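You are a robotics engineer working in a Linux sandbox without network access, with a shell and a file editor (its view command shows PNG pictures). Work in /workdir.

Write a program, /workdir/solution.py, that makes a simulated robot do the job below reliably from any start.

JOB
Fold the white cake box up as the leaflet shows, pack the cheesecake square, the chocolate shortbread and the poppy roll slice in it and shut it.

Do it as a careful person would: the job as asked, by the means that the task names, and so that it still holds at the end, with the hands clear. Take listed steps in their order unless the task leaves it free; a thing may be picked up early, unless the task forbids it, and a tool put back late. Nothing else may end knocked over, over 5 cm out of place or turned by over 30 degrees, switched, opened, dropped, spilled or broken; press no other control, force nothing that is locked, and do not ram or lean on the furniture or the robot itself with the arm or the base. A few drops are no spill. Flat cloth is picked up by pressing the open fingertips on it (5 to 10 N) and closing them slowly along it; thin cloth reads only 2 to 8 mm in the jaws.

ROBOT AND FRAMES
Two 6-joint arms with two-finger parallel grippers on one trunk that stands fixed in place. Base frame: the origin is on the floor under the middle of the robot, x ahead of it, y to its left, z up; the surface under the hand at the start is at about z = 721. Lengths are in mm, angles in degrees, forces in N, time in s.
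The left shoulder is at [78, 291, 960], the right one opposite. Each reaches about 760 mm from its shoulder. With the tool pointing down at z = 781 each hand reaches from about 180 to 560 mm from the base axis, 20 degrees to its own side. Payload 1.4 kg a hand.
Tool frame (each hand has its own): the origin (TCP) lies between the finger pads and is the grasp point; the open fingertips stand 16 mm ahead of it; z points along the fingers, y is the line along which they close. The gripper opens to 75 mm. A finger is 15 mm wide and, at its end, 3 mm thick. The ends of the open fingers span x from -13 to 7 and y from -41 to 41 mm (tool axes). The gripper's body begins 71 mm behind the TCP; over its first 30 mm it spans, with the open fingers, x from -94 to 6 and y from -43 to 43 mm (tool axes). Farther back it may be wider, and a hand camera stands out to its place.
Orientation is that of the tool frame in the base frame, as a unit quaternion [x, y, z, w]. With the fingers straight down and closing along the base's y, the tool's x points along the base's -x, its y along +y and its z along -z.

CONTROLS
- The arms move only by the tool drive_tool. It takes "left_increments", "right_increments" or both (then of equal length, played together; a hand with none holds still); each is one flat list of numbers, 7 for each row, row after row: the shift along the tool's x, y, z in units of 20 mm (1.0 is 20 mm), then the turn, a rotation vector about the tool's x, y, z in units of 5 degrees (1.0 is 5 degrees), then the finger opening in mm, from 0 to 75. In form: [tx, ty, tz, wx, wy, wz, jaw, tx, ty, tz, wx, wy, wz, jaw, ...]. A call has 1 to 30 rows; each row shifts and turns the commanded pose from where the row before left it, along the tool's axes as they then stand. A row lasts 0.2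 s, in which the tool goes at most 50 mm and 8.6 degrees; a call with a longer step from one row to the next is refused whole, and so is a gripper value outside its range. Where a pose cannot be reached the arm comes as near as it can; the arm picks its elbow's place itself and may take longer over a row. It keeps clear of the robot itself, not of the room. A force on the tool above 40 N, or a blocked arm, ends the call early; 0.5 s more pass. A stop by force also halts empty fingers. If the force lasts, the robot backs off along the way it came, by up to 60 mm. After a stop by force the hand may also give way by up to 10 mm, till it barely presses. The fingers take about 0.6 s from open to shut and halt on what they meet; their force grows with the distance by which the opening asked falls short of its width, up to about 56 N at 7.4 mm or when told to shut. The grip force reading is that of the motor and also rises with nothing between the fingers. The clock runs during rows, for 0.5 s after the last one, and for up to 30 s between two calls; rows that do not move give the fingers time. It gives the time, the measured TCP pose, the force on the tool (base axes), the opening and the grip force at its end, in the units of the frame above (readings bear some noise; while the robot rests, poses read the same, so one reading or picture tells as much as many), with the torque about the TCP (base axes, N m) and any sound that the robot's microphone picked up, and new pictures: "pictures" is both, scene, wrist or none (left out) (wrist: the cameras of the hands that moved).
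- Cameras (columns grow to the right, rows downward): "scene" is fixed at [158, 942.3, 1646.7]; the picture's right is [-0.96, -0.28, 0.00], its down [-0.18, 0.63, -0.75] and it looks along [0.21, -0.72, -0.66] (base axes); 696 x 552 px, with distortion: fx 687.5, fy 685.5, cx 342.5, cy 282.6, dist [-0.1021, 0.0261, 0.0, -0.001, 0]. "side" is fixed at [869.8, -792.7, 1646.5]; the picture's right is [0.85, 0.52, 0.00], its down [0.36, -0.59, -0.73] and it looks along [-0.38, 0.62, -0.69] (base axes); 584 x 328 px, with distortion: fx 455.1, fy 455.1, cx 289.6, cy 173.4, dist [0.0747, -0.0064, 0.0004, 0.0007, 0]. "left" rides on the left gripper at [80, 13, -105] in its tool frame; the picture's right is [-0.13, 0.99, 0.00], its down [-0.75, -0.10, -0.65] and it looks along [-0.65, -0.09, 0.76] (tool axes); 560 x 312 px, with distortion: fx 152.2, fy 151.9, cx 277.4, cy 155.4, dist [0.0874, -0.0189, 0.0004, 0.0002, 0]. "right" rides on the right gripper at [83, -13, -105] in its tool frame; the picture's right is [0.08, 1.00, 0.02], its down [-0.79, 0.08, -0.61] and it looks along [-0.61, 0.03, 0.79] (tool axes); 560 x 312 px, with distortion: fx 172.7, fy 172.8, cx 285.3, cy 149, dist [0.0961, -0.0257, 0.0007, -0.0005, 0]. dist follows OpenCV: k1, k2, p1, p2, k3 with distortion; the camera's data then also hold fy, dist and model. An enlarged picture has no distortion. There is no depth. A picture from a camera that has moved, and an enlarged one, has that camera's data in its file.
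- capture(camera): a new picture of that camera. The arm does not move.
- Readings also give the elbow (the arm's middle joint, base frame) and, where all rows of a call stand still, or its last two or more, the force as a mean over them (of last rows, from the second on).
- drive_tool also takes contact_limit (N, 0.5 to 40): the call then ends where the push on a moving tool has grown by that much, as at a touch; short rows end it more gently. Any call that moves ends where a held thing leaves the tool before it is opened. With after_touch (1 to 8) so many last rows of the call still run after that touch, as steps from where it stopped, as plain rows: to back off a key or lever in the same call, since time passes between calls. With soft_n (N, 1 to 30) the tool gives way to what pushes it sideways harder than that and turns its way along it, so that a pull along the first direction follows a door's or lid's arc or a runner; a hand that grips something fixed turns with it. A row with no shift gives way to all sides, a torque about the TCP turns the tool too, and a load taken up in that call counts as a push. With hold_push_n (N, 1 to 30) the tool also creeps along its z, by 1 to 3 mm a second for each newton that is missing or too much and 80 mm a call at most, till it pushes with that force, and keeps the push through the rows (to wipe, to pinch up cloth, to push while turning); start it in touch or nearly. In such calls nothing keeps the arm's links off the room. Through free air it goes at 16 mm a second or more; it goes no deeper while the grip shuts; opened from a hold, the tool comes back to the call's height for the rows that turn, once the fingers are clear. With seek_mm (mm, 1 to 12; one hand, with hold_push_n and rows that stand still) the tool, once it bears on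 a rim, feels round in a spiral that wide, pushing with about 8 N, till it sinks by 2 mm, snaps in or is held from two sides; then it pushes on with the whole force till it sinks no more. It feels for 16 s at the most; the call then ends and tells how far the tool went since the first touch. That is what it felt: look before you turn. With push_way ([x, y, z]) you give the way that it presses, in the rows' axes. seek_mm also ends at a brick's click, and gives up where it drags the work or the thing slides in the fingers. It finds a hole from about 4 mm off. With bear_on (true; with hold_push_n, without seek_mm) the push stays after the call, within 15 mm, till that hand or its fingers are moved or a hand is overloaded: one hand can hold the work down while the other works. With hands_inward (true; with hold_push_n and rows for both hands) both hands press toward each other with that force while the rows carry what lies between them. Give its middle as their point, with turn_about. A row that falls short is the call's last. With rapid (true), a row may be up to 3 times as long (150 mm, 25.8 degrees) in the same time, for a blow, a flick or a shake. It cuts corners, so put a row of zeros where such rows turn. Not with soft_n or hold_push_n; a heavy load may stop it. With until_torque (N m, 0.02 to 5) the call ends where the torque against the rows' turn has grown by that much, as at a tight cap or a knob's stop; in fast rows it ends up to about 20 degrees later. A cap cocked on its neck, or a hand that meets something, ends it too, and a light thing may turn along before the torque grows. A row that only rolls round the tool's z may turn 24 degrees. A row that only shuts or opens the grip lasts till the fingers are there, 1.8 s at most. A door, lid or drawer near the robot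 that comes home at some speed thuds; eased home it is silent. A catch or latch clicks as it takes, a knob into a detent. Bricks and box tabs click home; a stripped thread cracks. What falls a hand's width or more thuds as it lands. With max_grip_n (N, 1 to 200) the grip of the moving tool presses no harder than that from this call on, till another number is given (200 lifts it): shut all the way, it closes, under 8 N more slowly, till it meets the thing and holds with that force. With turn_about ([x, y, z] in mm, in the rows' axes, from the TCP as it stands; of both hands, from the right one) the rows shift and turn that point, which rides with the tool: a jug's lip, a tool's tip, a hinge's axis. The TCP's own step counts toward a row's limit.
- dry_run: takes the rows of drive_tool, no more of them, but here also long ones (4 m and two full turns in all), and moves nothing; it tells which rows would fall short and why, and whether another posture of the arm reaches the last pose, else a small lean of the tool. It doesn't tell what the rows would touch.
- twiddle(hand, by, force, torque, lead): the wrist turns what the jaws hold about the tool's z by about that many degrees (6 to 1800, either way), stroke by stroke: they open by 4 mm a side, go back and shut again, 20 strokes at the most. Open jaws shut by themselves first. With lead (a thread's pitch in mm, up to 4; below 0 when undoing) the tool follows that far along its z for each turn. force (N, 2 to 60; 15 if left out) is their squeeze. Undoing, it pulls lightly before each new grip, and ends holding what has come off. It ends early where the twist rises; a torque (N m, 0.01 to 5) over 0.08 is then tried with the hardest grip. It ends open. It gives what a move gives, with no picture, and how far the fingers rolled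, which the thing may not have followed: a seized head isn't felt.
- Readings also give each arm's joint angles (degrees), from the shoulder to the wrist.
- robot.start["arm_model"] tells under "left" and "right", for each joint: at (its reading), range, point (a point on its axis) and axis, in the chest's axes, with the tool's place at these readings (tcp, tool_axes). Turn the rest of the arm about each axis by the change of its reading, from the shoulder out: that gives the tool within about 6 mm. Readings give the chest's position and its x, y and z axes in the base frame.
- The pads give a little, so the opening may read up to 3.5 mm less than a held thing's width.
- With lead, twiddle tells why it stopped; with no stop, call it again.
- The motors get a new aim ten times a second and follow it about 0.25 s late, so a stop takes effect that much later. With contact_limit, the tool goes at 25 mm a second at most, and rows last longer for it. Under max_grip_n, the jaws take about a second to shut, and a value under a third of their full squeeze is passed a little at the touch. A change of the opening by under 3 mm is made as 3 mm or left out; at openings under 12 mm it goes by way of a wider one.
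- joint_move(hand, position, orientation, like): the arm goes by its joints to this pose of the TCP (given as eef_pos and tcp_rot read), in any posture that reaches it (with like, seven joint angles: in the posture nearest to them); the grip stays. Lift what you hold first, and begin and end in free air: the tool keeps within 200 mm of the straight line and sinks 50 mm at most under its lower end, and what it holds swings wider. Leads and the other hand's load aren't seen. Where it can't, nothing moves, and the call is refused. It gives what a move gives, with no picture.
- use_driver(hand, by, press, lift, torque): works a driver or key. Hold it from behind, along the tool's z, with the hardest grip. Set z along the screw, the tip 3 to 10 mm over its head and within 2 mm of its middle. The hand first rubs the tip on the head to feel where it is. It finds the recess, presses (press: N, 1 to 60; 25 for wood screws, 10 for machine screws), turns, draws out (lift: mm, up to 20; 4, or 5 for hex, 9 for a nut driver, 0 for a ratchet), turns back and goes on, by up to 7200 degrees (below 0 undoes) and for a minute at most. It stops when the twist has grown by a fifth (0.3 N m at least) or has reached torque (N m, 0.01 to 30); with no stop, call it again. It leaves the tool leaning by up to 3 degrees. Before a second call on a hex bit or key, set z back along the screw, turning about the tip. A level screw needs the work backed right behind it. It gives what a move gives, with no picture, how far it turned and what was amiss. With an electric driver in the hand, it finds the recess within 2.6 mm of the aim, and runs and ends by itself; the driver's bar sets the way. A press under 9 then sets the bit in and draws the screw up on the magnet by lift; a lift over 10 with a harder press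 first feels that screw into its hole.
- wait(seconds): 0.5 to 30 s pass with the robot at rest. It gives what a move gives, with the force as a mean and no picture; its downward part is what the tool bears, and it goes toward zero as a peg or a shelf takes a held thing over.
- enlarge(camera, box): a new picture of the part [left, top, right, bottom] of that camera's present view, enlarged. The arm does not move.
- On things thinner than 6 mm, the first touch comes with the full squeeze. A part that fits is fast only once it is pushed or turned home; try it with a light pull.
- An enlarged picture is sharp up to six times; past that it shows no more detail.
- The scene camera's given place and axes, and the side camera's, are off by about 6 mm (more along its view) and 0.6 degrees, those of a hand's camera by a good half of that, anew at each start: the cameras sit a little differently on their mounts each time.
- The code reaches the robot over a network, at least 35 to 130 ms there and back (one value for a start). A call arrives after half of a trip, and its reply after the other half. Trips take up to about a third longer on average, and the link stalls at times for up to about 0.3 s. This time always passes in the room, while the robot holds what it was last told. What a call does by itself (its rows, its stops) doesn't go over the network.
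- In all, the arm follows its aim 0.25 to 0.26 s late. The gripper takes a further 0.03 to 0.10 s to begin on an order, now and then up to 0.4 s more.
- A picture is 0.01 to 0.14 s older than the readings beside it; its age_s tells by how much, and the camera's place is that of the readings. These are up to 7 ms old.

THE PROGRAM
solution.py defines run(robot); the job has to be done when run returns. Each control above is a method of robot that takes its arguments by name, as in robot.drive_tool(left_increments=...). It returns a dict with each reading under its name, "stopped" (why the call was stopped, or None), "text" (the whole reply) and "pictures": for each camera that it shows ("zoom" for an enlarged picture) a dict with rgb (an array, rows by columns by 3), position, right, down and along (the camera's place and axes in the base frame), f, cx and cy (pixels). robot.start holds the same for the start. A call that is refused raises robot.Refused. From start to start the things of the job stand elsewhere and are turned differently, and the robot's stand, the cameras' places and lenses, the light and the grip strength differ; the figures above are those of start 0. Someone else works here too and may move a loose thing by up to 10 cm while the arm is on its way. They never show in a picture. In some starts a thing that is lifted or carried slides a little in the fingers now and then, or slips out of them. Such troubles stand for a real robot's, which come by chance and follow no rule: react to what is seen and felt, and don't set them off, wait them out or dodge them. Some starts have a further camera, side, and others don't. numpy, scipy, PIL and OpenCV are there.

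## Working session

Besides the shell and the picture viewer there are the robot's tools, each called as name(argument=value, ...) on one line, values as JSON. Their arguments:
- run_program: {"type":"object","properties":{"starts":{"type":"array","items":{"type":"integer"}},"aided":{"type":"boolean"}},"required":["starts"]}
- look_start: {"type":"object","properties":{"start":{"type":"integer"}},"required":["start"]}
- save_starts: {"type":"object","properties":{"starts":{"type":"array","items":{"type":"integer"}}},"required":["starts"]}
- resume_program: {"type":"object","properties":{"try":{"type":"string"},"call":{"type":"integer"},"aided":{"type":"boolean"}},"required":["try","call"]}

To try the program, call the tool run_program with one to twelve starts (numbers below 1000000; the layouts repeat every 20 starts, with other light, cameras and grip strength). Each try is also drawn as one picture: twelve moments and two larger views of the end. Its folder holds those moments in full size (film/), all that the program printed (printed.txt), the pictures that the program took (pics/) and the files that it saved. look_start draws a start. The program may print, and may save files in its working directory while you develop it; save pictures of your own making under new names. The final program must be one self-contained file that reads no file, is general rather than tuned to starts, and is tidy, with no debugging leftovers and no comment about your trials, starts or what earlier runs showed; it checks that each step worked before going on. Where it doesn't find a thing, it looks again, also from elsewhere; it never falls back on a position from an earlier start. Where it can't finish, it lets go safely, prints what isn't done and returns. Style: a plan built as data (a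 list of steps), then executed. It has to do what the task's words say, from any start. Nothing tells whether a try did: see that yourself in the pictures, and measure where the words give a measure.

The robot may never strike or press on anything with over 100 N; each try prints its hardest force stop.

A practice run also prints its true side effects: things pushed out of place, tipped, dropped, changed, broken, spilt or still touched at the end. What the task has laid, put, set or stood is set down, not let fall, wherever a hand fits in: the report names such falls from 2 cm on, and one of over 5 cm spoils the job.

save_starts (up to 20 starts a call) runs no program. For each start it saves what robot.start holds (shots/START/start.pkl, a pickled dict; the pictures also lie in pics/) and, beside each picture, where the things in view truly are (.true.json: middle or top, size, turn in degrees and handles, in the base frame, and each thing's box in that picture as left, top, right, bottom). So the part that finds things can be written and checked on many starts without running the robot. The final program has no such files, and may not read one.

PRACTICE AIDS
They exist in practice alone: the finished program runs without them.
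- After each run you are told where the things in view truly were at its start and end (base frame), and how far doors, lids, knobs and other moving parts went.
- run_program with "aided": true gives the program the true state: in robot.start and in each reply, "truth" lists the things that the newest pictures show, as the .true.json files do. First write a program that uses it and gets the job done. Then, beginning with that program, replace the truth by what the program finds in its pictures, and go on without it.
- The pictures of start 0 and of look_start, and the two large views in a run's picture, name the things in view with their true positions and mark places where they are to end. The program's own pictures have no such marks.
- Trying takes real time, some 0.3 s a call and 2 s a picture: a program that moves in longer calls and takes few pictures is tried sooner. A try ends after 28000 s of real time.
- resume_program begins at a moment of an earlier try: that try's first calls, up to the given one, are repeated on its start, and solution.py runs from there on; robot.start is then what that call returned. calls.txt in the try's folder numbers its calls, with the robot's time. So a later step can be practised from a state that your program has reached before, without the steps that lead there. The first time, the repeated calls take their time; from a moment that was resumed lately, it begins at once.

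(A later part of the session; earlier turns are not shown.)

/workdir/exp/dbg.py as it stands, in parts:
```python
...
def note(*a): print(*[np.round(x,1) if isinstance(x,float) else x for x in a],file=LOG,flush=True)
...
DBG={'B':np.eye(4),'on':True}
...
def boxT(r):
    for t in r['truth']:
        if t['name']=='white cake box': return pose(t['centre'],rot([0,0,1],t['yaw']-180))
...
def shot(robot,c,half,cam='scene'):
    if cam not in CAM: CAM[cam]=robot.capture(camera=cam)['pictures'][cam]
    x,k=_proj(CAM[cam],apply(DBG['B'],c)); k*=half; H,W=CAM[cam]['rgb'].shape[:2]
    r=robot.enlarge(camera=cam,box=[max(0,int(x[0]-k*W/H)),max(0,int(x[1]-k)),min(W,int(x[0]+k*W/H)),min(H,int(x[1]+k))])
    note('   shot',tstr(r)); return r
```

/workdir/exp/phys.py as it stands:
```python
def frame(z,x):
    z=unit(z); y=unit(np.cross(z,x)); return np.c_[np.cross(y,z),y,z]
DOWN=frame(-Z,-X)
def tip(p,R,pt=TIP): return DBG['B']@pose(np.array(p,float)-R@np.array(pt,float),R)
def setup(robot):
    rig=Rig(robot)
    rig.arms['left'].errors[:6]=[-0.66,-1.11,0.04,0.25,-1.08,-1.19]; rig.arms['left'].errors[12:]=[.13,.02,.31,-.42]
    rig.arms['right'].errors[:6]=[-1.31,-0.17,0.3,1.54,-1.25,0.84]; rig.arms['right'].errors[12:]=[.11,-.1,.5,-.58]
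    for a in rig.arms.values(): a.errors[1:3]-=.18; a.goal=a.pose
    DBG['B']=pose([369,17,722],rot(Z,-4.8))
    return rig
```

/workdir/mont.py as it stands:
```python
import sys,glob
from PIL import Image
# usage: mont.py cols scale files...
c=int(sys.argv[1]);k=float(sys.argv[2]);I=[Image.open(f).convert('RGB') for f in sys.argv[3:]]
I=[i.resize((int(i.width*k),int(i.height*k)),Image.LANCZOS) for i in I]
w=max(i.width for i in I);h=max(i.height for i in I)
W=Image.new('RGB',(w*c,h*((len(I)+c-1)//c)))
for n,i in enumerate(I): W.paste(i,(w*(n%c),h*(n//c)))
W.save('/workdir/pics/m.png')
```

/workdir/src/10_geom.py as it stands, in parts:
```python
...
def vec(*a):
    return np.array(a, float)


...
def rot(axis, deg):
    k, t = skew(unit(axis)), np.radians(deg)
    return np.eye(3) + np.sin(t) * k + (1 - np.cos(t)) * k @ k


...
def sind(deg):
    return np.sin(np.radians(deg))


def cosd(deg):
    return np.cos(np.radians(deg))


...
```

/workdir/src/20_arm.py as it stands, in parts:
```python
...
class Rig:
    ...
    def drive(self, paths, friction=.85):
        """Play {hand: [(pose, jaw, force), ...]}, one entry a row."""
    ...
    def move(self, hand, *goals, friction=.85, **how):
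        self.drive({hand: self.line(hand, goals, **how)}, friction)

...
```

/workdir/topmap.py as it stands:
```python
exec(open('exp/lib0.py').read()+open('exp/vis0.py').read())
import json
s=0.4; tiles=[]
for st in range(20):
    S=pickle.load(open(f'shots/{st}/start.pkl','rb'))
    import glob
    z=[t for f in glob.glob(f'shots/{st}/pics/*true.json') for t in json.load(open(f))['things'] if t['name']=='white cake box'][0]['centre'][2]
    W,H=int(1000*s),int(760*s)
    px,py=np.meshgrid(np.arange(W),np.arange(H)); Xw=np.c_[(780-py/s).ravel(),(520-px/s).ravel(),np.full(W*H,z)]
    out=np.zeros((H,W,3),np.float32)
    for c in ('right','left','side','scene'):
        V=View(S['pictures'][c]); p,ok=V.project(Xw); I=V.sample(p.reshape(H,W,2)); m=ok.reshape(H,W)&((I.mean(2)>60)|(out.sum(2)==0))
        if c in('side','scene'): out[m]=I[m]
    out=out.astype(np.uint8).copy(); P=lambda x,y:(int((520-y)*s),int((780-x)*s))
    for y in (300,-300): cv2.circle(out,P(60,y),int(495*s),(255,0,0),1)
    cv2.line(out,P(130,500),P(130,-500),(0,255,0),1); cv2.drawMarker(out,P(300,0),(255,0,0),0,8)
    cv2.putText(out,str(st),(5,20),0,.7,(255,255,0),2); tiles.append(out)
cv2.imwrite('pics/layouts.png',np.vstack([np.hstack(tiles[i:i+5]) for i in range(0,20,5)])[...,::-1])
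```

View /workdir/pics/layouts.png

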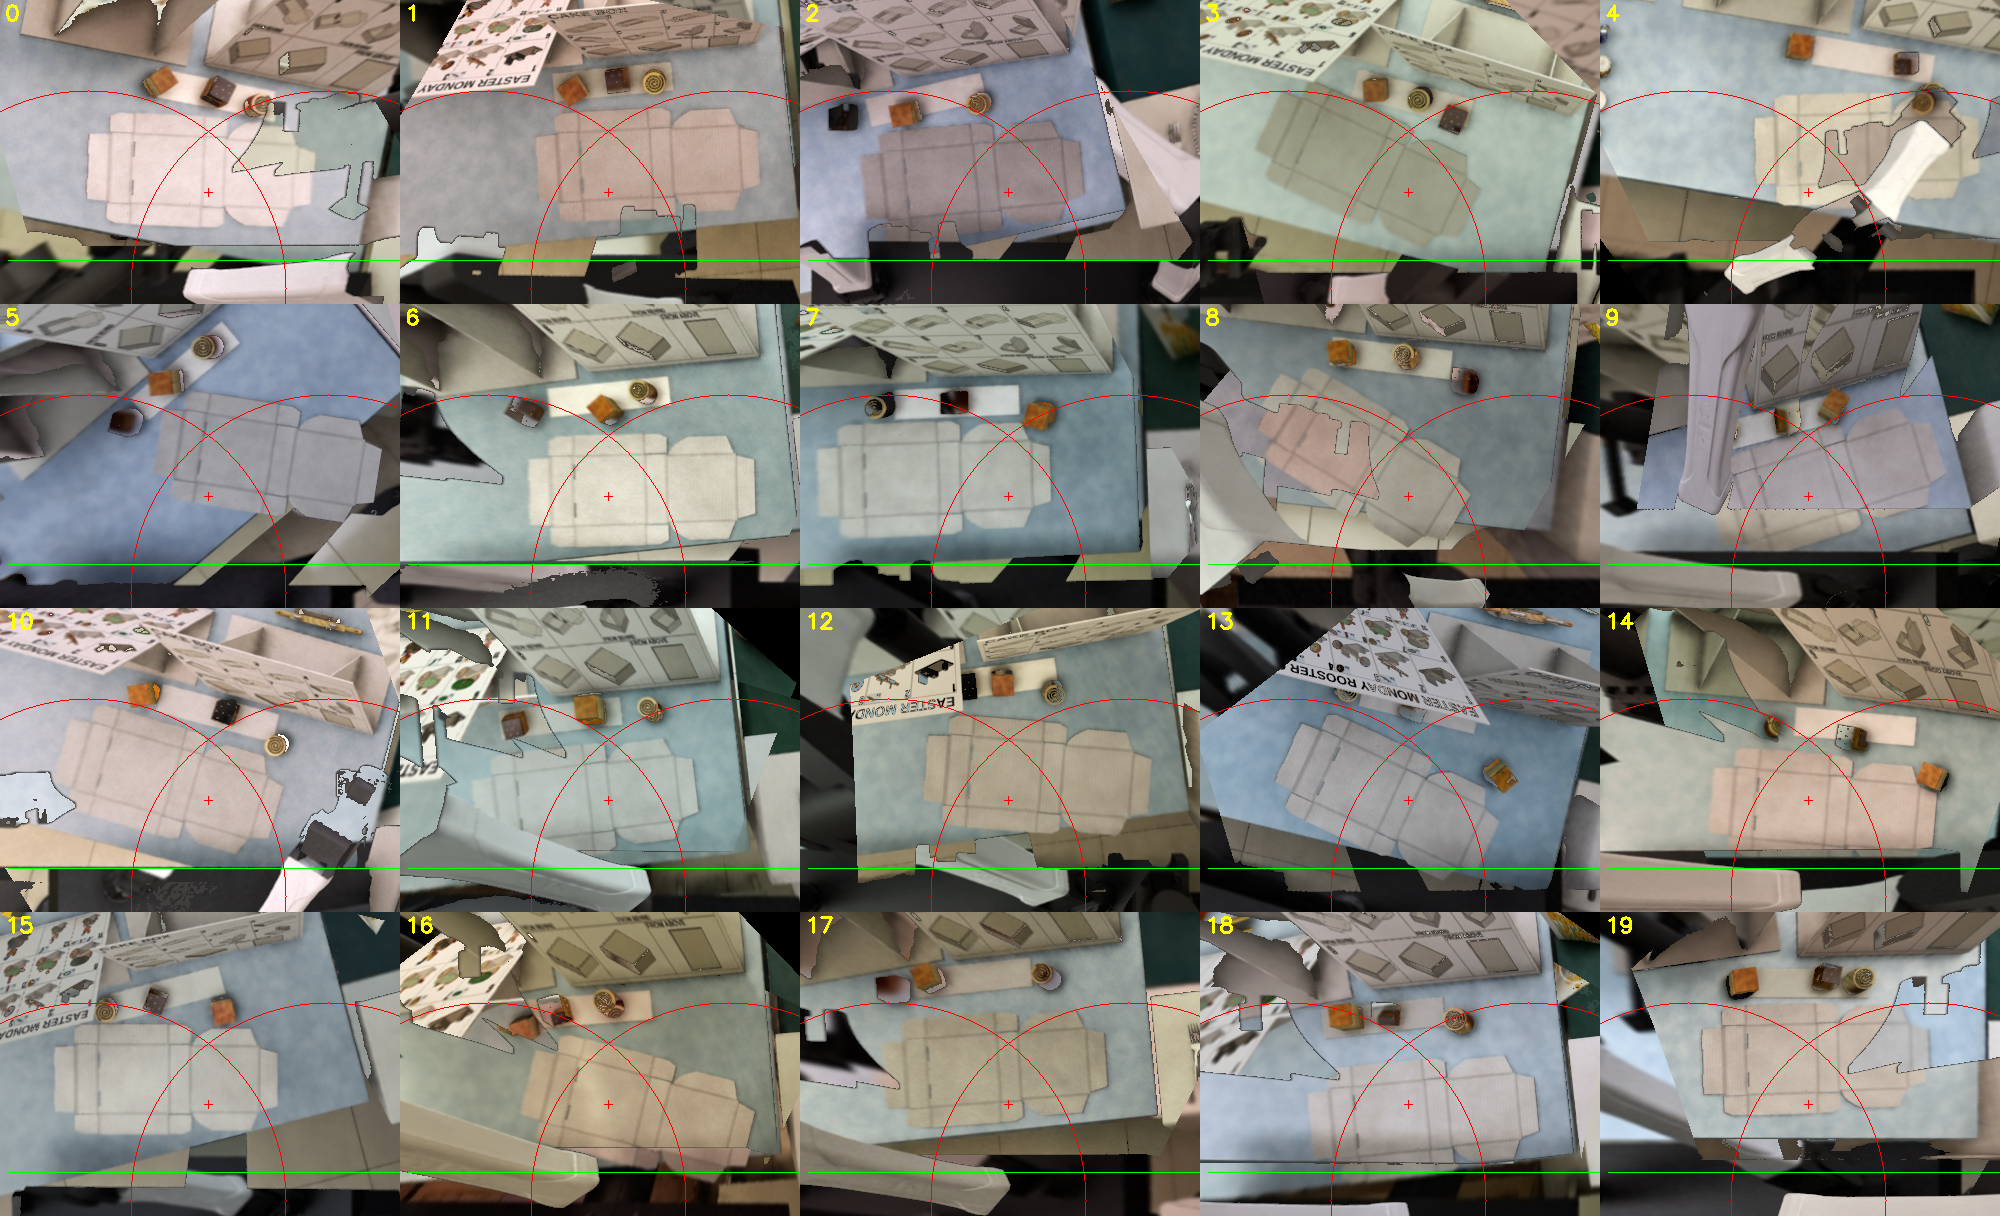

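```bash
cd /workdir
cat > exp/e6.py <<'E'
def run(robot):
    rig=setup(robot); L=rig.arms['left']; DBG['on']=False
    Rr=DOWN
    rig.move('right',tip([0,-300,150],Rr),jaw=75)
    rig.move('left',tip([0,-70,20],Rr),jaw=75)
    rig.move('left',tip([0,-70,0],Rr),step=8)
    rig.move('left',tip([0,-70,0],Rr),force=-5*Z)
    rig.move('left',tip([-40,10,0],Rr),force=vec(-1,2,-5),step=8)
    rig.move('left',tip([-40,10,30],Rr),tip([0,200,100],Rr))
    r=shot(robot,[0,0,0],250); DBG['B']=boxT(r)
    Rr=rot(Z,100)@rot(Y,-15)@DOWN; Rl=rot(Y,3)@rot(Z,-90)@rot(Y,-8)@DOWN; e=(0,10,16); v=20
    rig.move('left',tip([146,v+50,50],Rl,e),tip([146,v,15],Rl,e),jaw=20)
    rig.move('right',tip([-60,-10,20],Rr),jaw=40)
    rig.move('right',tip([-60,-10,0],Rr),step=8)
    rig.move('right',tip([-60,-10,0],Rr),force=-20*Z)
    DBG['on']=True
    rig.move('left',tip([146,v,-2],Rl,e),force=-1*Z,step=6)
    rig.move('left',tip([138,v,-2],Rl,e),force=vec(-6,0,-1.5),step=2)
    rig.drive({'left':[(tip([86+52*cosd(a),v,52*sind(a)-2],Rl,e),20,-6*vec(cosd(a),0,sind(a))) for a in range(0,31,5)]})
    shot(robot,[50,0,0],150);robot.capture(camera='left')
    rig.drive({'left':[(tip([86+52*cosd(a),v,52*sind(a)-2],Rl,e),20,-f*vec(cosd(a),0,sind(a))) for a,f in ((40,5),(50,4),(60,3))]})
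    shot(robot,[50,0,0],150);robot.capture(camera='left')
    for top in (60,75,90,105,120,135,150,165):
        note('to',top)
        if top>60:
            a0=[t['now'] for t in r['truth'] if t['name'].endswith('left side')][0]
            if a0<8: break
            rig.move('left',tip([155,v,2],Rl),tip([137,v,1],Rl),jaw=0)
            rig.drive({'left':[(tip([86+42*cosd(a),v,42*sind(a)],Rl,(0,0,16)),0,np.zeros(3)) for a in range(15,top+1,15)]})
            shot(robot,[50,0,0],150)
        rig.move('left',tip([90,v,60],Rl,e) if top>100 else L.goal,tip([155,v,50],Rl,e))
        r=shot(robot,[50,0,0],150)
E
cat src/10_geom.py src/20_arm.py exp/dbg.py exp/phys.py exp/e6.py > solution.py
```

```text
(no output)
```

run_program(starts=[12], aided=true)

```text
start 12: the program ran to its end; ended at 32 s after 22 calls; force stops 0; side effects: cake box is still touched; picture: runs/012_start12/film.png
truly, at the start (base frame, mm): white cake box middle [369.0, 17.0, 722.0], turned 175.0 degrees; cheesecake square middle [599.0, 23.0, 734.0], turned -178.0 degrees; white cake box inside top [369.0, 16.0, 723.0], turned 175.0 degrees; chocolate shortbread middle [590.0, 114.0, 732.0], turned -84.0 degrees; poppy roll slice middle [575.0, -102.0, 732.0], turned -52.0 degrees; white cake box front wall middle [379.0, 132.0, 722.0], turned to -0.0 degrees (shut 90.0, open 0.0); white cake box wall top middle [381.0, 161.0, 722.0], turned to -0.0 degrees (shut 90.0, open 0.0); white cake box lid middle [350.0, -210.0, 722.0], turned to 0.0 degrees (shut 90.0, open 0.0); white cake box inner wall middle [384.0, 188.0, 722.0], turned to -0.0 degrees (shut 90.0, open 0.0); white cake box back wall middle [359.0, -98.0, 722.0], turned to -0.0 degrees (shut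 90.0, open 0.0); white cake box right front ear middle [268.0, 142.0, 722.0], turned to -0.0 degrees (shut 90.0, open 0.0); white cake box left lid wing middle [452.0, -222.0, 722.0], turned to 0.0 degrees (shut 90.0, open 0.0); white cake box right lid wing middle [247.0, -205.0, 722.0], turned to 0.0 degrees (shut 90.0, open 0.0); white cake box left front ear middle [490.0, 124.0, 722.0], turned to -0.0 degrees (shut 90.0, open 0.0); white cake box left back ear middle [471.0, -107.0, 722.0], turned to 0.0 degrees (shut 90.0, open 0.0); white cake box right back ear middle [248.0, -88.0, 722.0], turned to 0.0 degrees (shut 90.0, open 0.0)
truly, at the end (base frame, mm): white cake box middle [344.0, 66.0, 722.0], turned 177.0 degrees; cheesecake square middle [599.0, 23.0, 734.0], turned -178.0 degrees; white cake box inside top [344.0, 64.0, 723.0], turned 177.0 degrees; chocolate shortbread middle [590.0, 114.0, 732.0], turned -84.0 degrees; poppy roll slice middle [575.0, -102.0, 732.0], turned -52.0 degrees; white cake box right side middle [232.0, 72.0, 722.0], turned to 0.0 degrees (shut 90.0, open 0.0); white cake box left side middle [456.0, 59.0, 722.0], turned to -0.0 degrees (shut 90.0, open 0.0); white cake box back wall middle [337.0, -50.0, 722.0], turned to 0.0 degrees (shut 90.0, open 0.0); white cake box right back ear middle [226.0, -43.0, 722.0], turned to 0.0 degrees (shut 90.0, open 0.0); white cake box left front ear middle [462.0, 175.0, 722.0], turned to 0.0 degrees (shut 90.0, open 0.0); white cake box front wall middle [351.0, 181.0, 722.0], turned to 0.0 degrees (shut 90.0, open 0.0); white cake box right front ear middle [239.0, 188.0, 722.0], turned to 0.0 degrees (shut 90.0, open 0.0); white cake box left back ear middle [449.0, -56.0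, 722.0], turned to 0.0 degrees (shut 90.0, open 0.0); white cake box wall top middle [352.0, 209.0, 722.0], turned to 0.0 degrees (shut 90.0, open 0.0); white cake box inner wall middle [354.0, 237.0, 722.0], turned to 0.0 degrees (shut 90.0, open 0.0); white cake box lid middle [331.0, -162.0, 722.0], turned to -0.0 degrees (shut 90.0, open 0.0)
truly, parts that move: white cake box front wall turns from 90 (shut) to 0 (open) degrees: -0 at the start, -0 to -0 on the way, 0 at the end; white cake box wall top turns from 90 (shut) to 0 (open) degrees: -0 at the start, -0 to -0 on the way, 0 at the end; white cake box lid turns from 90 (shut) to 0 (open) degrees: 0 at the start, 0 to 0 on the way, -0 at the end; white cake box inner wall turns from 90 (shut) to 0 (open) degrees: -0 at the start, -0 to -0 on the way, 0 at the end; white cake box back wall turns from 90 (shut) to 0 (open) degrees: -0 at the start, -0 to -0 on the way, 0 at the end; white cake box right front ear turns from 90 (shut) to 0 (open) degrees: -0 at the start, -0 to -0 on the way, 0 at the end; white cake box left lid wing turns from 90 (shut) to 0 (open) degrees: 0 at the start, 0 to 0 on the way, 0 at the end; white cake box right lid wing turns from 90 (shut) to 0 (open) degrees: 0 at the start, 0 to 0 on the way, 0 at the end
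```

```bash
cd /workdir; cat $(./last)log.txt; python3 mont.py 4 0.6 $(ls $(./last)pics/*png | sed -n '7,14p')
```

```text
   shot box[345,65,722] y-4 t0 
  t26 l:[137.0 22.2 -1.0] e[1.0 2.2 0.5] F[0.1 0.5 1.5] w20 box[345,65,722] y-4 t0  
  t28 l:[121.0 20.8 -1.9] e[-7.0 0.8 -0.4] F[8.5 -2.5 0.9] w21 box[345,65,722] y-4 t0  
  t30 l:[118.8 21.2 10.5] e[-2.2 1.2 -14.0] F[11.9 -1.8 -2.2] w21 box[344,66,722] y-3 t0 sL=13  
   shot box[344,66,722] y-3 t0 sL=13 
  t31 l:[86.7 23.9 30.3] e[-15.3 3.9 -13.3] F[1.4 -0.8 -0.7] w20 box[344,66,722] y-3 t0  
   shot box[344,66,722] y-3 t0 
to 60
  t32 l:[143.2 15.7 51.7] e[-1.8 -4.3 1.2] F[-12.4 5.7 0.0] w20 box[344,66,722] y-3 t0  
   shot box[344,66,722] y-3 t0 
to 75
```

View /workdir/pics/m.png

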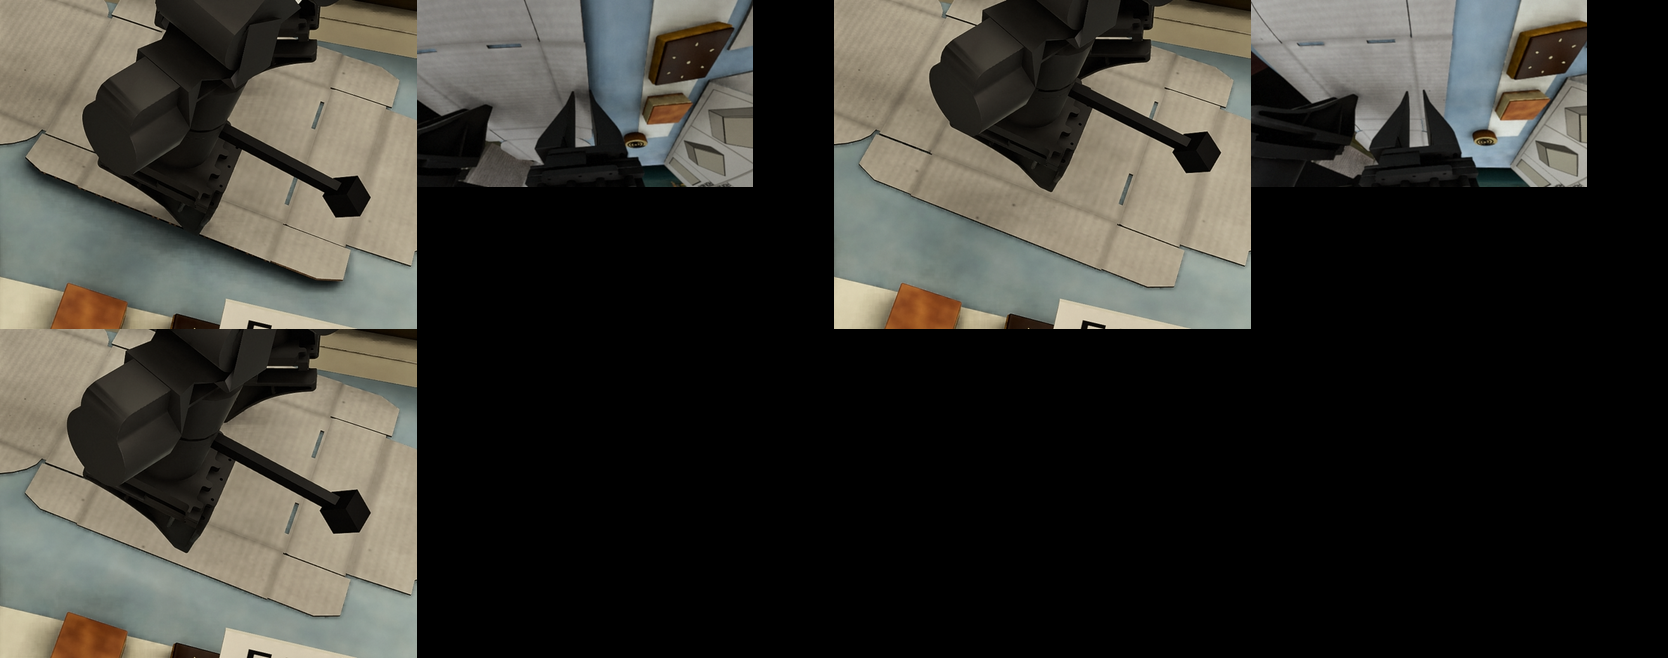

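```bash
cd /workdir && ls && wc -l src/* exp/*
```

```text
cal1.py
cal2.py
exp
fing.py
ident.py
ident2.py
last
log.txt
mont.py
mos.py
pics
runs
shots
solution.py
src
start0
summ.py
topmap.py
   96 src/10_geom.py
  176 src/20_arm.py
   32 exp/dbg.py
   21 exp/e1.py
   15 exp/e2.py
   24 exp/e3.py
   26 exp/e4.py
   27 exp/e5.py
   32 exp/e6.py
   22 exp/grip.py
  108 exp/lib0.py
   11 exp/phys.py
   69 exp/vis0.py
  659 total
```

```bash
cd /workdir && cat src/10_geom.py src/20_arm.py exp/dbg.py exp/phys.py exp/e6.py
```

```text
import cv2
import numpy as np
from scipy.spatial.transform import Rotation

HANDS = ("left", "right")
X, Y, Z = np.eye(3)


# ---------------------------------------------------------------- geometry

def vec(*a):
    return np.array(a, float)


def unit(v):
    v = np.asarray(v, float)
    return v / np.linalg.norm(v)


def skew(a):
    return np.array([[0, -a[2], a[1]], [a[2], 0, -a[0]], [-a[1], a[0], 0]])


def rot(axis, deg):
    k, t = skew(unit(axis)), np.radians(deg)
    return np.eye(3) + np.sin(t) * k + (1 - np.cos(t)) * k @ k


def rotvec(R):
    w = vec(R[2, 1] - R[1, 2], R[0, 2] - R[2, 0], R[1, 0] - R[0, 1]) / 2
    s, c = np.linalg.norm(w), (np.trace(R) - 1) / 2
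    if c < -0.99:
        return Rotation.from_matrix(R).as_rotvec()
    return w if s < 1e-9 else w * np.arctan2(s, c) / s


def turn(w):
    """Rotation matrix of a rotation vector in radians."""
    size = np.linalg.norm(w)
    return np.eye(3) if size < 1e-12 else rot(w, np.degrees(size))


def pose(p, R=np.eye(3)):
    T = np.eye(4)
    T[:3, :3], T[:3, 3] = R, p
    return T


def inv(T):
    return pose(-T[:3, :3].T @ T[:3, 3], T[:3, :3].T)


def apply(T, p):
    return np.asarray(p, float) @ T[:3, :3].T + T[:3, 3]


def about(point, R):
    return pose(point - R @ point, R)


def twist(x, centre):
    """Shift x[:3] (mm) and turn x[3:] (degrees) about a centre."""
    return pose(x[:3]) @ about(centre, turn(np.radians(x[3:])))


def blend(A, B, s):
    w = rotvec(B[:3, :3] @ A[:3, :3].T)
    return pose(A[:3, 3] + s * (B[:3, 3] - A[:3, 3]), turn(s * w) @ A[:3, :3])


def apart(A, B):
    """Distance (mm) and angle (degrees) between two poses."""
    return (np.linalg.norm(A[:3, 3] - B[:3, 3]),
            np.degrees(np.linalg.norm(rotvec(B[:3, :3] @ A[:3, :3].T))))


def sind(deg):
    return np.sin(np.radians(deg))


def cosd(deg):
    return np.cos(np.radians(deg))


def heading(v):
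    return np.degrees(np.arctan2(v[1], v[0]))


def wrap(deg, period=360):
    return (deg + period / 2) % period - period / 2


class Failure(Exception):
    """A step that cannot be carried out."""


# ---------------------------------------------------------------- arms

TIP = vec(0, 0, 16)                                 # middle of the shut fingertips
JOINTS = [0, 1, 3, 4, 5, 6]                         # the readings hold one dummy joint
STIFFNESS = vec(80, 80, 80, 10, 10, 10)             # N m / rad
STICTION = np.radians([.29, .66, .48, .46, .53, .44])
BACKLASH = np.radians(.18)
LINK_MASS = vec(0, 1.3, .9, .46, .35, .6)


class Arm:
    """Kinematics of one arm, with the errors between its readings and the truth."""

    # joint offsets (deg), camera shift (mm) and turn (deg), sag of joints 2 to 5 (deg / N m)
    PRIOR = np.r_[np.zeros(12), .09, .04, .35, .3]
    SPREAD = np.r_[1, 1, 1, 2, 2, 3.5, 3, 3, 3, .4, .4, .4, .05, .05, .25, .5]

    def __init__(self, start, name):
        model = start["arm_model"][name]
        chest = pose(start["chest position"], np.array(start["chest axes"]).T)
        self.name = name
        self.side = 1 if name == "left" else -1
        self.q0 = np.radians(np.array(model["at"])[JOINTS])
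        self.low, self.high = np.radians(np.array(model["range"])[JOINTS]).T
        self.points = apply(chest, np.array(model["point"])[JOINTS])
        self.axes = np.array([chest[:3, :3] @ unit(a) for a in np.array(model["axis"])[JOINTS]])
        self.k1 = np.array([skew(a) for a in self.axes])
        self.k2 = self.k1 @ self.k1
        axes = Rotation.from_matrix(np.array(model["tool_axes"]).T).as_matrix()
        self.tool0 = chest @ pose(model["tcp"], axes)
        self.errors = self.PRIOR.copy()
        self.way = np.zeros(6)
        self.q = self.q0.copy()
        self.read(start)
        self.command = self.fk(self.q)
        self.q_goal = self.q.copy()
        self.trim = np.zeros(6)
        self.lead = np.zeros(6)
        self.force = np.zeros(3)
        self.jaw = min(self.width, 75.)
        self.goal = self.pose

    def read(self, reply):
        q = np.radians(np.array(reply[self.name + "_joint angles"])[JOINTS])
        self.reading = pose(reply[self.name + "_eef_pos"],
                            Rotation.from_quat(reply[self.name + "_tcp_rot"]).as_matrix())
        T, J = self.jacobian(q)
        q = q + np.linalg.pinv(J[:3]) @ (self.reading[:3, 3] - T[:3, 3])
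        self.way = np.clip(self.way + (q - self.q) / BACKLASH, -1, 1)
        self.q = q
        self.width = reply[self.name + "_width"]
        self.felt = np.array(reply[self.name + "_ft_force"])

    def links(self, q):
        """Tool pose, and a point and the axis of each joint."""
        d = (q - self.q0)[:, None, None]
        turns = np.eye(3) + np.sin(d) * self.k1 + (1 - np.cos(d)) * self.k2
        R, t = np.eye(3), np.zeros(3)
        points, axes = np.empty((6, 3)), np.empty((6, 3))
        for i in range(6):
            points[i], axes[i] = R @ self.points[i] + t, R @ self.axes[i]
            R = R @ turns[i]
            t = points[i] - R @ self.points[i]
        return pose(t, R) @ self.tool0, points, axes

    def fk(self, q):
        return self.links(q)[0]

    def jacobian(self, q, at=np.zeros(3)):
        T, points, axes = self.links(q)
        return T, np.r_[np.cross(axes, apply(T, at) - points).T, axes.T]

    def weight(self, q):
        """Torque of gravity at each joint."""
        T, p, axes = self.links(q)
        centres = np.array([p[0], *(p[1:4] + p[2:5]) / 2, p[5], apply(T, [-40, 0, -90])])
        mass = np.cumsum(LINK_MASS[::-1])[::-1]
        lever = np.cumsum((LINK_MASS[:, None] * centres)[::-1], 0)[::-1] - mass[:, None] * p
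        return 9.81e-3 * (lever[:, 0] * axes[:, 1] - lever[:, 1] * axes[:, 0])

    def bend(self, q, way=0., errors=None):
        """True joint angles less the read ones."""
        errors = self.errors if errors is None else errors
        load = self.weight(q)
        play = BACKLASH * np.clip(load / .05 - way, -1, 1)
        return np.radians(errors[:6] + np.r_[0, errors[12:16], 0] * load) + play

    @property
    def pose(self):
        return self.fk(self.q + self.bend(self.q, self.way))

    def ik(self, goal, q):
        """Joint angles near q for a pose, and how far they miss it."""
        for _ in range(40):
            T, J = self.jacobian(q)
            e = np.r_[goal[:3, 3] - T[:3, 3], 200 * rotvec(goal[:3, :3] @ T[:3, :3].T)]
            if np.abs(e).max() < .02:
                break
            J[3:] *= 200
            step = np.linalg.solve(J.T @ J + 25 * np.eye(6), J.T @ e)
            new = np.clip(q + step * min(1, .4 / np.abs(step).max()), self.low, self.high)
            if np.abs(new - q).max() < 1e-5:
                break
            q = new
        return q, np.linalg.norm(e)

    def row(self, goal, jaw, force, friction):
        """The drive row that takes the hand to a true pose, where it pushes with a force."""
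        q, miss = self.ik(goal, self.q_goal + self.bend(self.q_goal))
        if miss > 3:
            note("out of reach", self.name, round(miss), np.degrees(q))
        q = q - self.bend(q)
        self.lead = np.clip(self.lead + (q - self.q_goal) / np.radians(.15), -1, 1)
        self.q_goal, self.goal, self.force, self.jaw = q, goal, force, jaw
        push = self.jacobian(q, TIP)[1][:3].T @ force / 1000 / STIFFNESS
        aim = q + push + self.trim + friction * STICTION * self.lead
        aim = np.clip(aim, self.low + .03, self.high - .03)
        command = self.fk(aim)
        step = inv(self.command) @ command
        self.command = command
        return [*step[:3, 3] / 20, *np.degrees(rotvec(step[:3, :3])) / 5, jaw]


class Rig:
    """Moves the two arms by true poses."""

    def __init__(self, robot):
        self.robot = robot
        self.reply = robot.start
        self.arms = {h: Arm(robot.start, h) for h in HANDS}

    def drive(self, paths, friction=.85):
        """Play {hand: [(pose, jaw, force), ...]}, one entry a row."""
        count = max(map(len, paths.values()))
        rows = {h: [self.arms[h].row(*p[min(i, len(p) - 1)], friction) for i in range(count)]
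                for h, p in paths.items()}
        for i in range(0, count, 30):
            self.reply = self.robot.drive_tool(
                **{h + "_increments": [float(x) for r in rows[h][i:i + 30] for x in r] for h in rows})
            for arm in self.arms.values():
                arm.read(self.reply)
            trace(self, paths)

    def line(self, hand, goals, jaw=None, force=np.zeros(3), step=25., swing=5.):
        """Rows along straight lines through the goals."""
        arm = self.arms[hand]
        poses, at = [], arm.goal
        for goal in goals:
            distance, angle = apart(at, goal)
            n = max(1, int(np.ceil(max(distance / step, angle / swing))))
            poses += [blend(at, goal, (k + 1) / n) for k in range(n)]
            at = goal
        rows, now = [], arm.force
        while poses or np.linalg.norm(force - now) > 1e-6:
            change = force - now
            now = now + change * min(1, 2.5 / (np.linalg.norm(change) + 1e-9))
            rows.append((poses.pop(0) if poses else at, arm.jaw if jaw is None else jaw, now))
        return rows

    def move(self, hand, *goals, friction=.85, **how):
        self.drive({hand: self.line(hand, goals, **how)}, friction)

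    def settle(self, hand, tolerance=1., tries=3):
        """Take out what friction has left of the way to the goal."""
        arm = self.arms[hand]
        for _ in range(tries):
            if np.linalg.norm(apply(arm.pose, TIP) - apply(arm.goal, TIP)) < tolerance:
                break
            e = arm.q_goal + arm.bend(arm.q_goal) - arm.q - arm.bend(arm.q, arm.way)
            matters = np.abs(e) * np.linalg.norm(arm.jacobian(arm.q, TIP)[1][:3], axis=0) > .4
            arm.trim = arm.trim + np.where(matters, e, 0)
            arm.lead = np.where(matters & (e * arm.lead < 0), .6 * np.sign(e), arm.lead)
            self.drive({hand: [(arm.goal, arm.jaw, arm.force)]})
        arm.trim = np.zeros(6)


import pickle
np.set_printoptions(precision=1,suppress=True,linewidth=200)
LOG=open('log.txt','w')
def note(*a): print(*[np.round(x,1) if isinstance(x,float) else x for x in a],file=LOG,flush=True)
SH={'left side':'sL','right side':'sR','left front ear':'feL','right front ear':'feR','left back ear':'beL','right back ear':'beR','front wall':'fw','wall top':'wt','inner wall':'iw','back wall':'bw','lid':'lid','left lid wing':'wL','right lid wing':'wR','lid flap':'fl'}
def tstr(r):
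    s=''
    for t in r.get('truth') or []:
        if t['name']=='white cake box': s+=f"box{[int(x) for x in t['centre']]} y{wrap(t['yaw']-180):.0f} t{t['tilt']} ".replace(', ',',')
        elif t['name'][15:] in SH and 'now' in t and abs(t['now'])>0.4: s+=f"{SH[t['name'][15:]]}={t['now']:.0f} "
    return s
DBG={'B':np.eye(4),'on':True}
def trace(rig,paths):
    r=rig.reply; o=f"  t{r['time']:.0f}"; Bi=inv(DBG['B'])
    f=lambda v:'['+' '.join('%.1f'%x for x in v)+']'
    for h in paths:
        a=rig.arms[h]; p=apply(Bi@a.pose,TIP)
        o+=f" {h[0]}:{f(p)} e{f(p-apply(Bi@a.goal,TIP))} F{f(a.felt)} w{a.width:.0f}"
    ex={k:v for k,v in r.items() if v is not None and not k.startswith(('left_','right_','chest','left joints','right joints')) and k not in('text','time','pictures','truth')}
    if DBG['on'] or ex: note(o,tstr(r),ex or '')
def boxT(r):
    for t in r['truth']:
        if t['name']=='white cake box': return pose(t['centre'],rot([0,0,1],t['yaw']-180))
def _proj(P,c):
    R=np.array([P['right'],P['down'],P['along']]); q=R@(c-P['position']); x=q[:2]/q[2]; r2=x@x
    return x*(1+P['dist'][0]*r2+P['dist'][1]*r2*r2)*P['f']+[P['cx'],P['cy']],P['f']/q[2]
CAM={}
def shot(robot,c,half,cam='scene'):
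    if cam not in CAM: CAM[cam]=robot.capture(camera=cam)['pictures'][cam]
    x,k=_proj(CAM[cam],apply(DBG['B'],c)); k*=half; H,W=CAM[cam]['rgb'].shape[:2]
    r=robot.enlarge(camera=cam,box=[max(0,int(x[0]-k*W/H)),max(0,int(x[1]-k)),min(W,int(x[0]+k*W/H)),min(H,int(x[1]+k))])
    note('   shot',tstr(r)); return r
def frame(z,x):
    z=unit(z); y=unit(np.cross(z,x)); return np.c_[np.cross(y,z),y,z]
DOWN=frame(-Z,-X)
def tip(p,R,pt=TIP): return DBG['B']@pose(np.array(p,float)-R@np.array(pt,float),R)
def setup(robot):
    rig=Rig(robot)
    rig.arms['left'].errors[:6]=[-0.66,-1.11,0.04,0.25,-1.08,-1.19]; rig.arms['left'].errors[12:]=[.13,.02,.31,-.42]
    rig.arms['right'].errors[:6]=[-1.31,-0.17,0.3,1.54,-1.25,0.84]; rig.arms['right'].errors[12:]=[.11,-.1,.5,-.58]
    for a in rig.arms.values(): a.errors[1:3]-=.18; a.goal=a.pose
    DBG['B']=pose([369,17,722],rot(Z,-4.8))
    return rig
def run(robot):
    rig=setup(robot); L=rig.arms['left']; DBG['on']=False
    Rr=DOWN
    rig.move('right',tip([0,-300,150],Rr),jaw=75)
    rig.move('left',tip([0,-70,20],Rr),jaw=75)
    rig.move('left',tip([0,-70,0],Rr),step=8)
    rig.move('left',tip([0,-70,0],Rr),force=-5*Z)
    rig.move('left',tip([-40,10,0],Rr),force=vec(-1,2,-5),step=8)
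    rig.move('left',tip([-40,10,30],Rr),tip([0,200,100],Rr))
    r=shot(robot,[0,0,0],250); DBG['B']=boxT(r)
    Rr=rot(Z,100)@rot(Y,-15)@DOWN; Rl=rot(Y,3)@rot(Z,-90)@rot(Y,-8)@DOWN; e=(0,10,16); v=20
    rig.move('left',tip([146,v+50,50],Rl,e),tip([146,v,15],Rl,e),jaw=20)
    rig.move('right',tip([-60,-10,20],Rr),jaw=40)
    rig.move('right',tip([-60,-10,0],Rr),step=8)
    rig.move('right',tip([-60,-10,0],Rr),force=-20*Z)
    DBG['on']=True
    rig.move('left',tip([146,v,-2],Rl,e),force=-1*Z,step=6)
    rig.move('left',tip([138,v,-2],Rl,e),force=vec(-6,0,-1.5),step=2)
    rig.drive({'left':[(tip([86+52*cosd(a),v,52*sind(a)-2],Rl,e),20,-6*vec(cosd(a),0,sind(a))) for a in range(0,31,5)]})
    shot(robot,[50,0,0],150);robot.capture(camera='left')
    rig.drive({'left':[(tip([86+52*cosd(a),v,52*sind(a)-2],Rl,e),20,-f*vec(cosd(a),0,sind(a))) for a,f in ((40,5),(50,4),(60,3))]})
    shot(robot,[50,0,0],150);robot.capture(camera='left')
    for top in (60,75,90,105,120,135,150,165):
        note('to',top)
        if top>60:
            a0=[t['now'] for t in r['truth'] if t['name'].endswith('left side')][0]
            if a0<8: break
            rig.move('left',tip([155,v,2],Rl),tip([137,v,1],Rl),jaw=0)
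            rig.drive({'left':[(tip([86+42*cosd(a),v,42*sind(a)],Rl,(0,0,16)),0,np.zeros(3)) for a in range(15,top+1,15)]})
            shot(robot,[50,0,0],150)
        rig.move('left',tip([90,v,60],Rl,e) if top>100 else L.goal,tip([155,v,50],Rl,e))
        r=shot(robot,[50,0,0],150)
```

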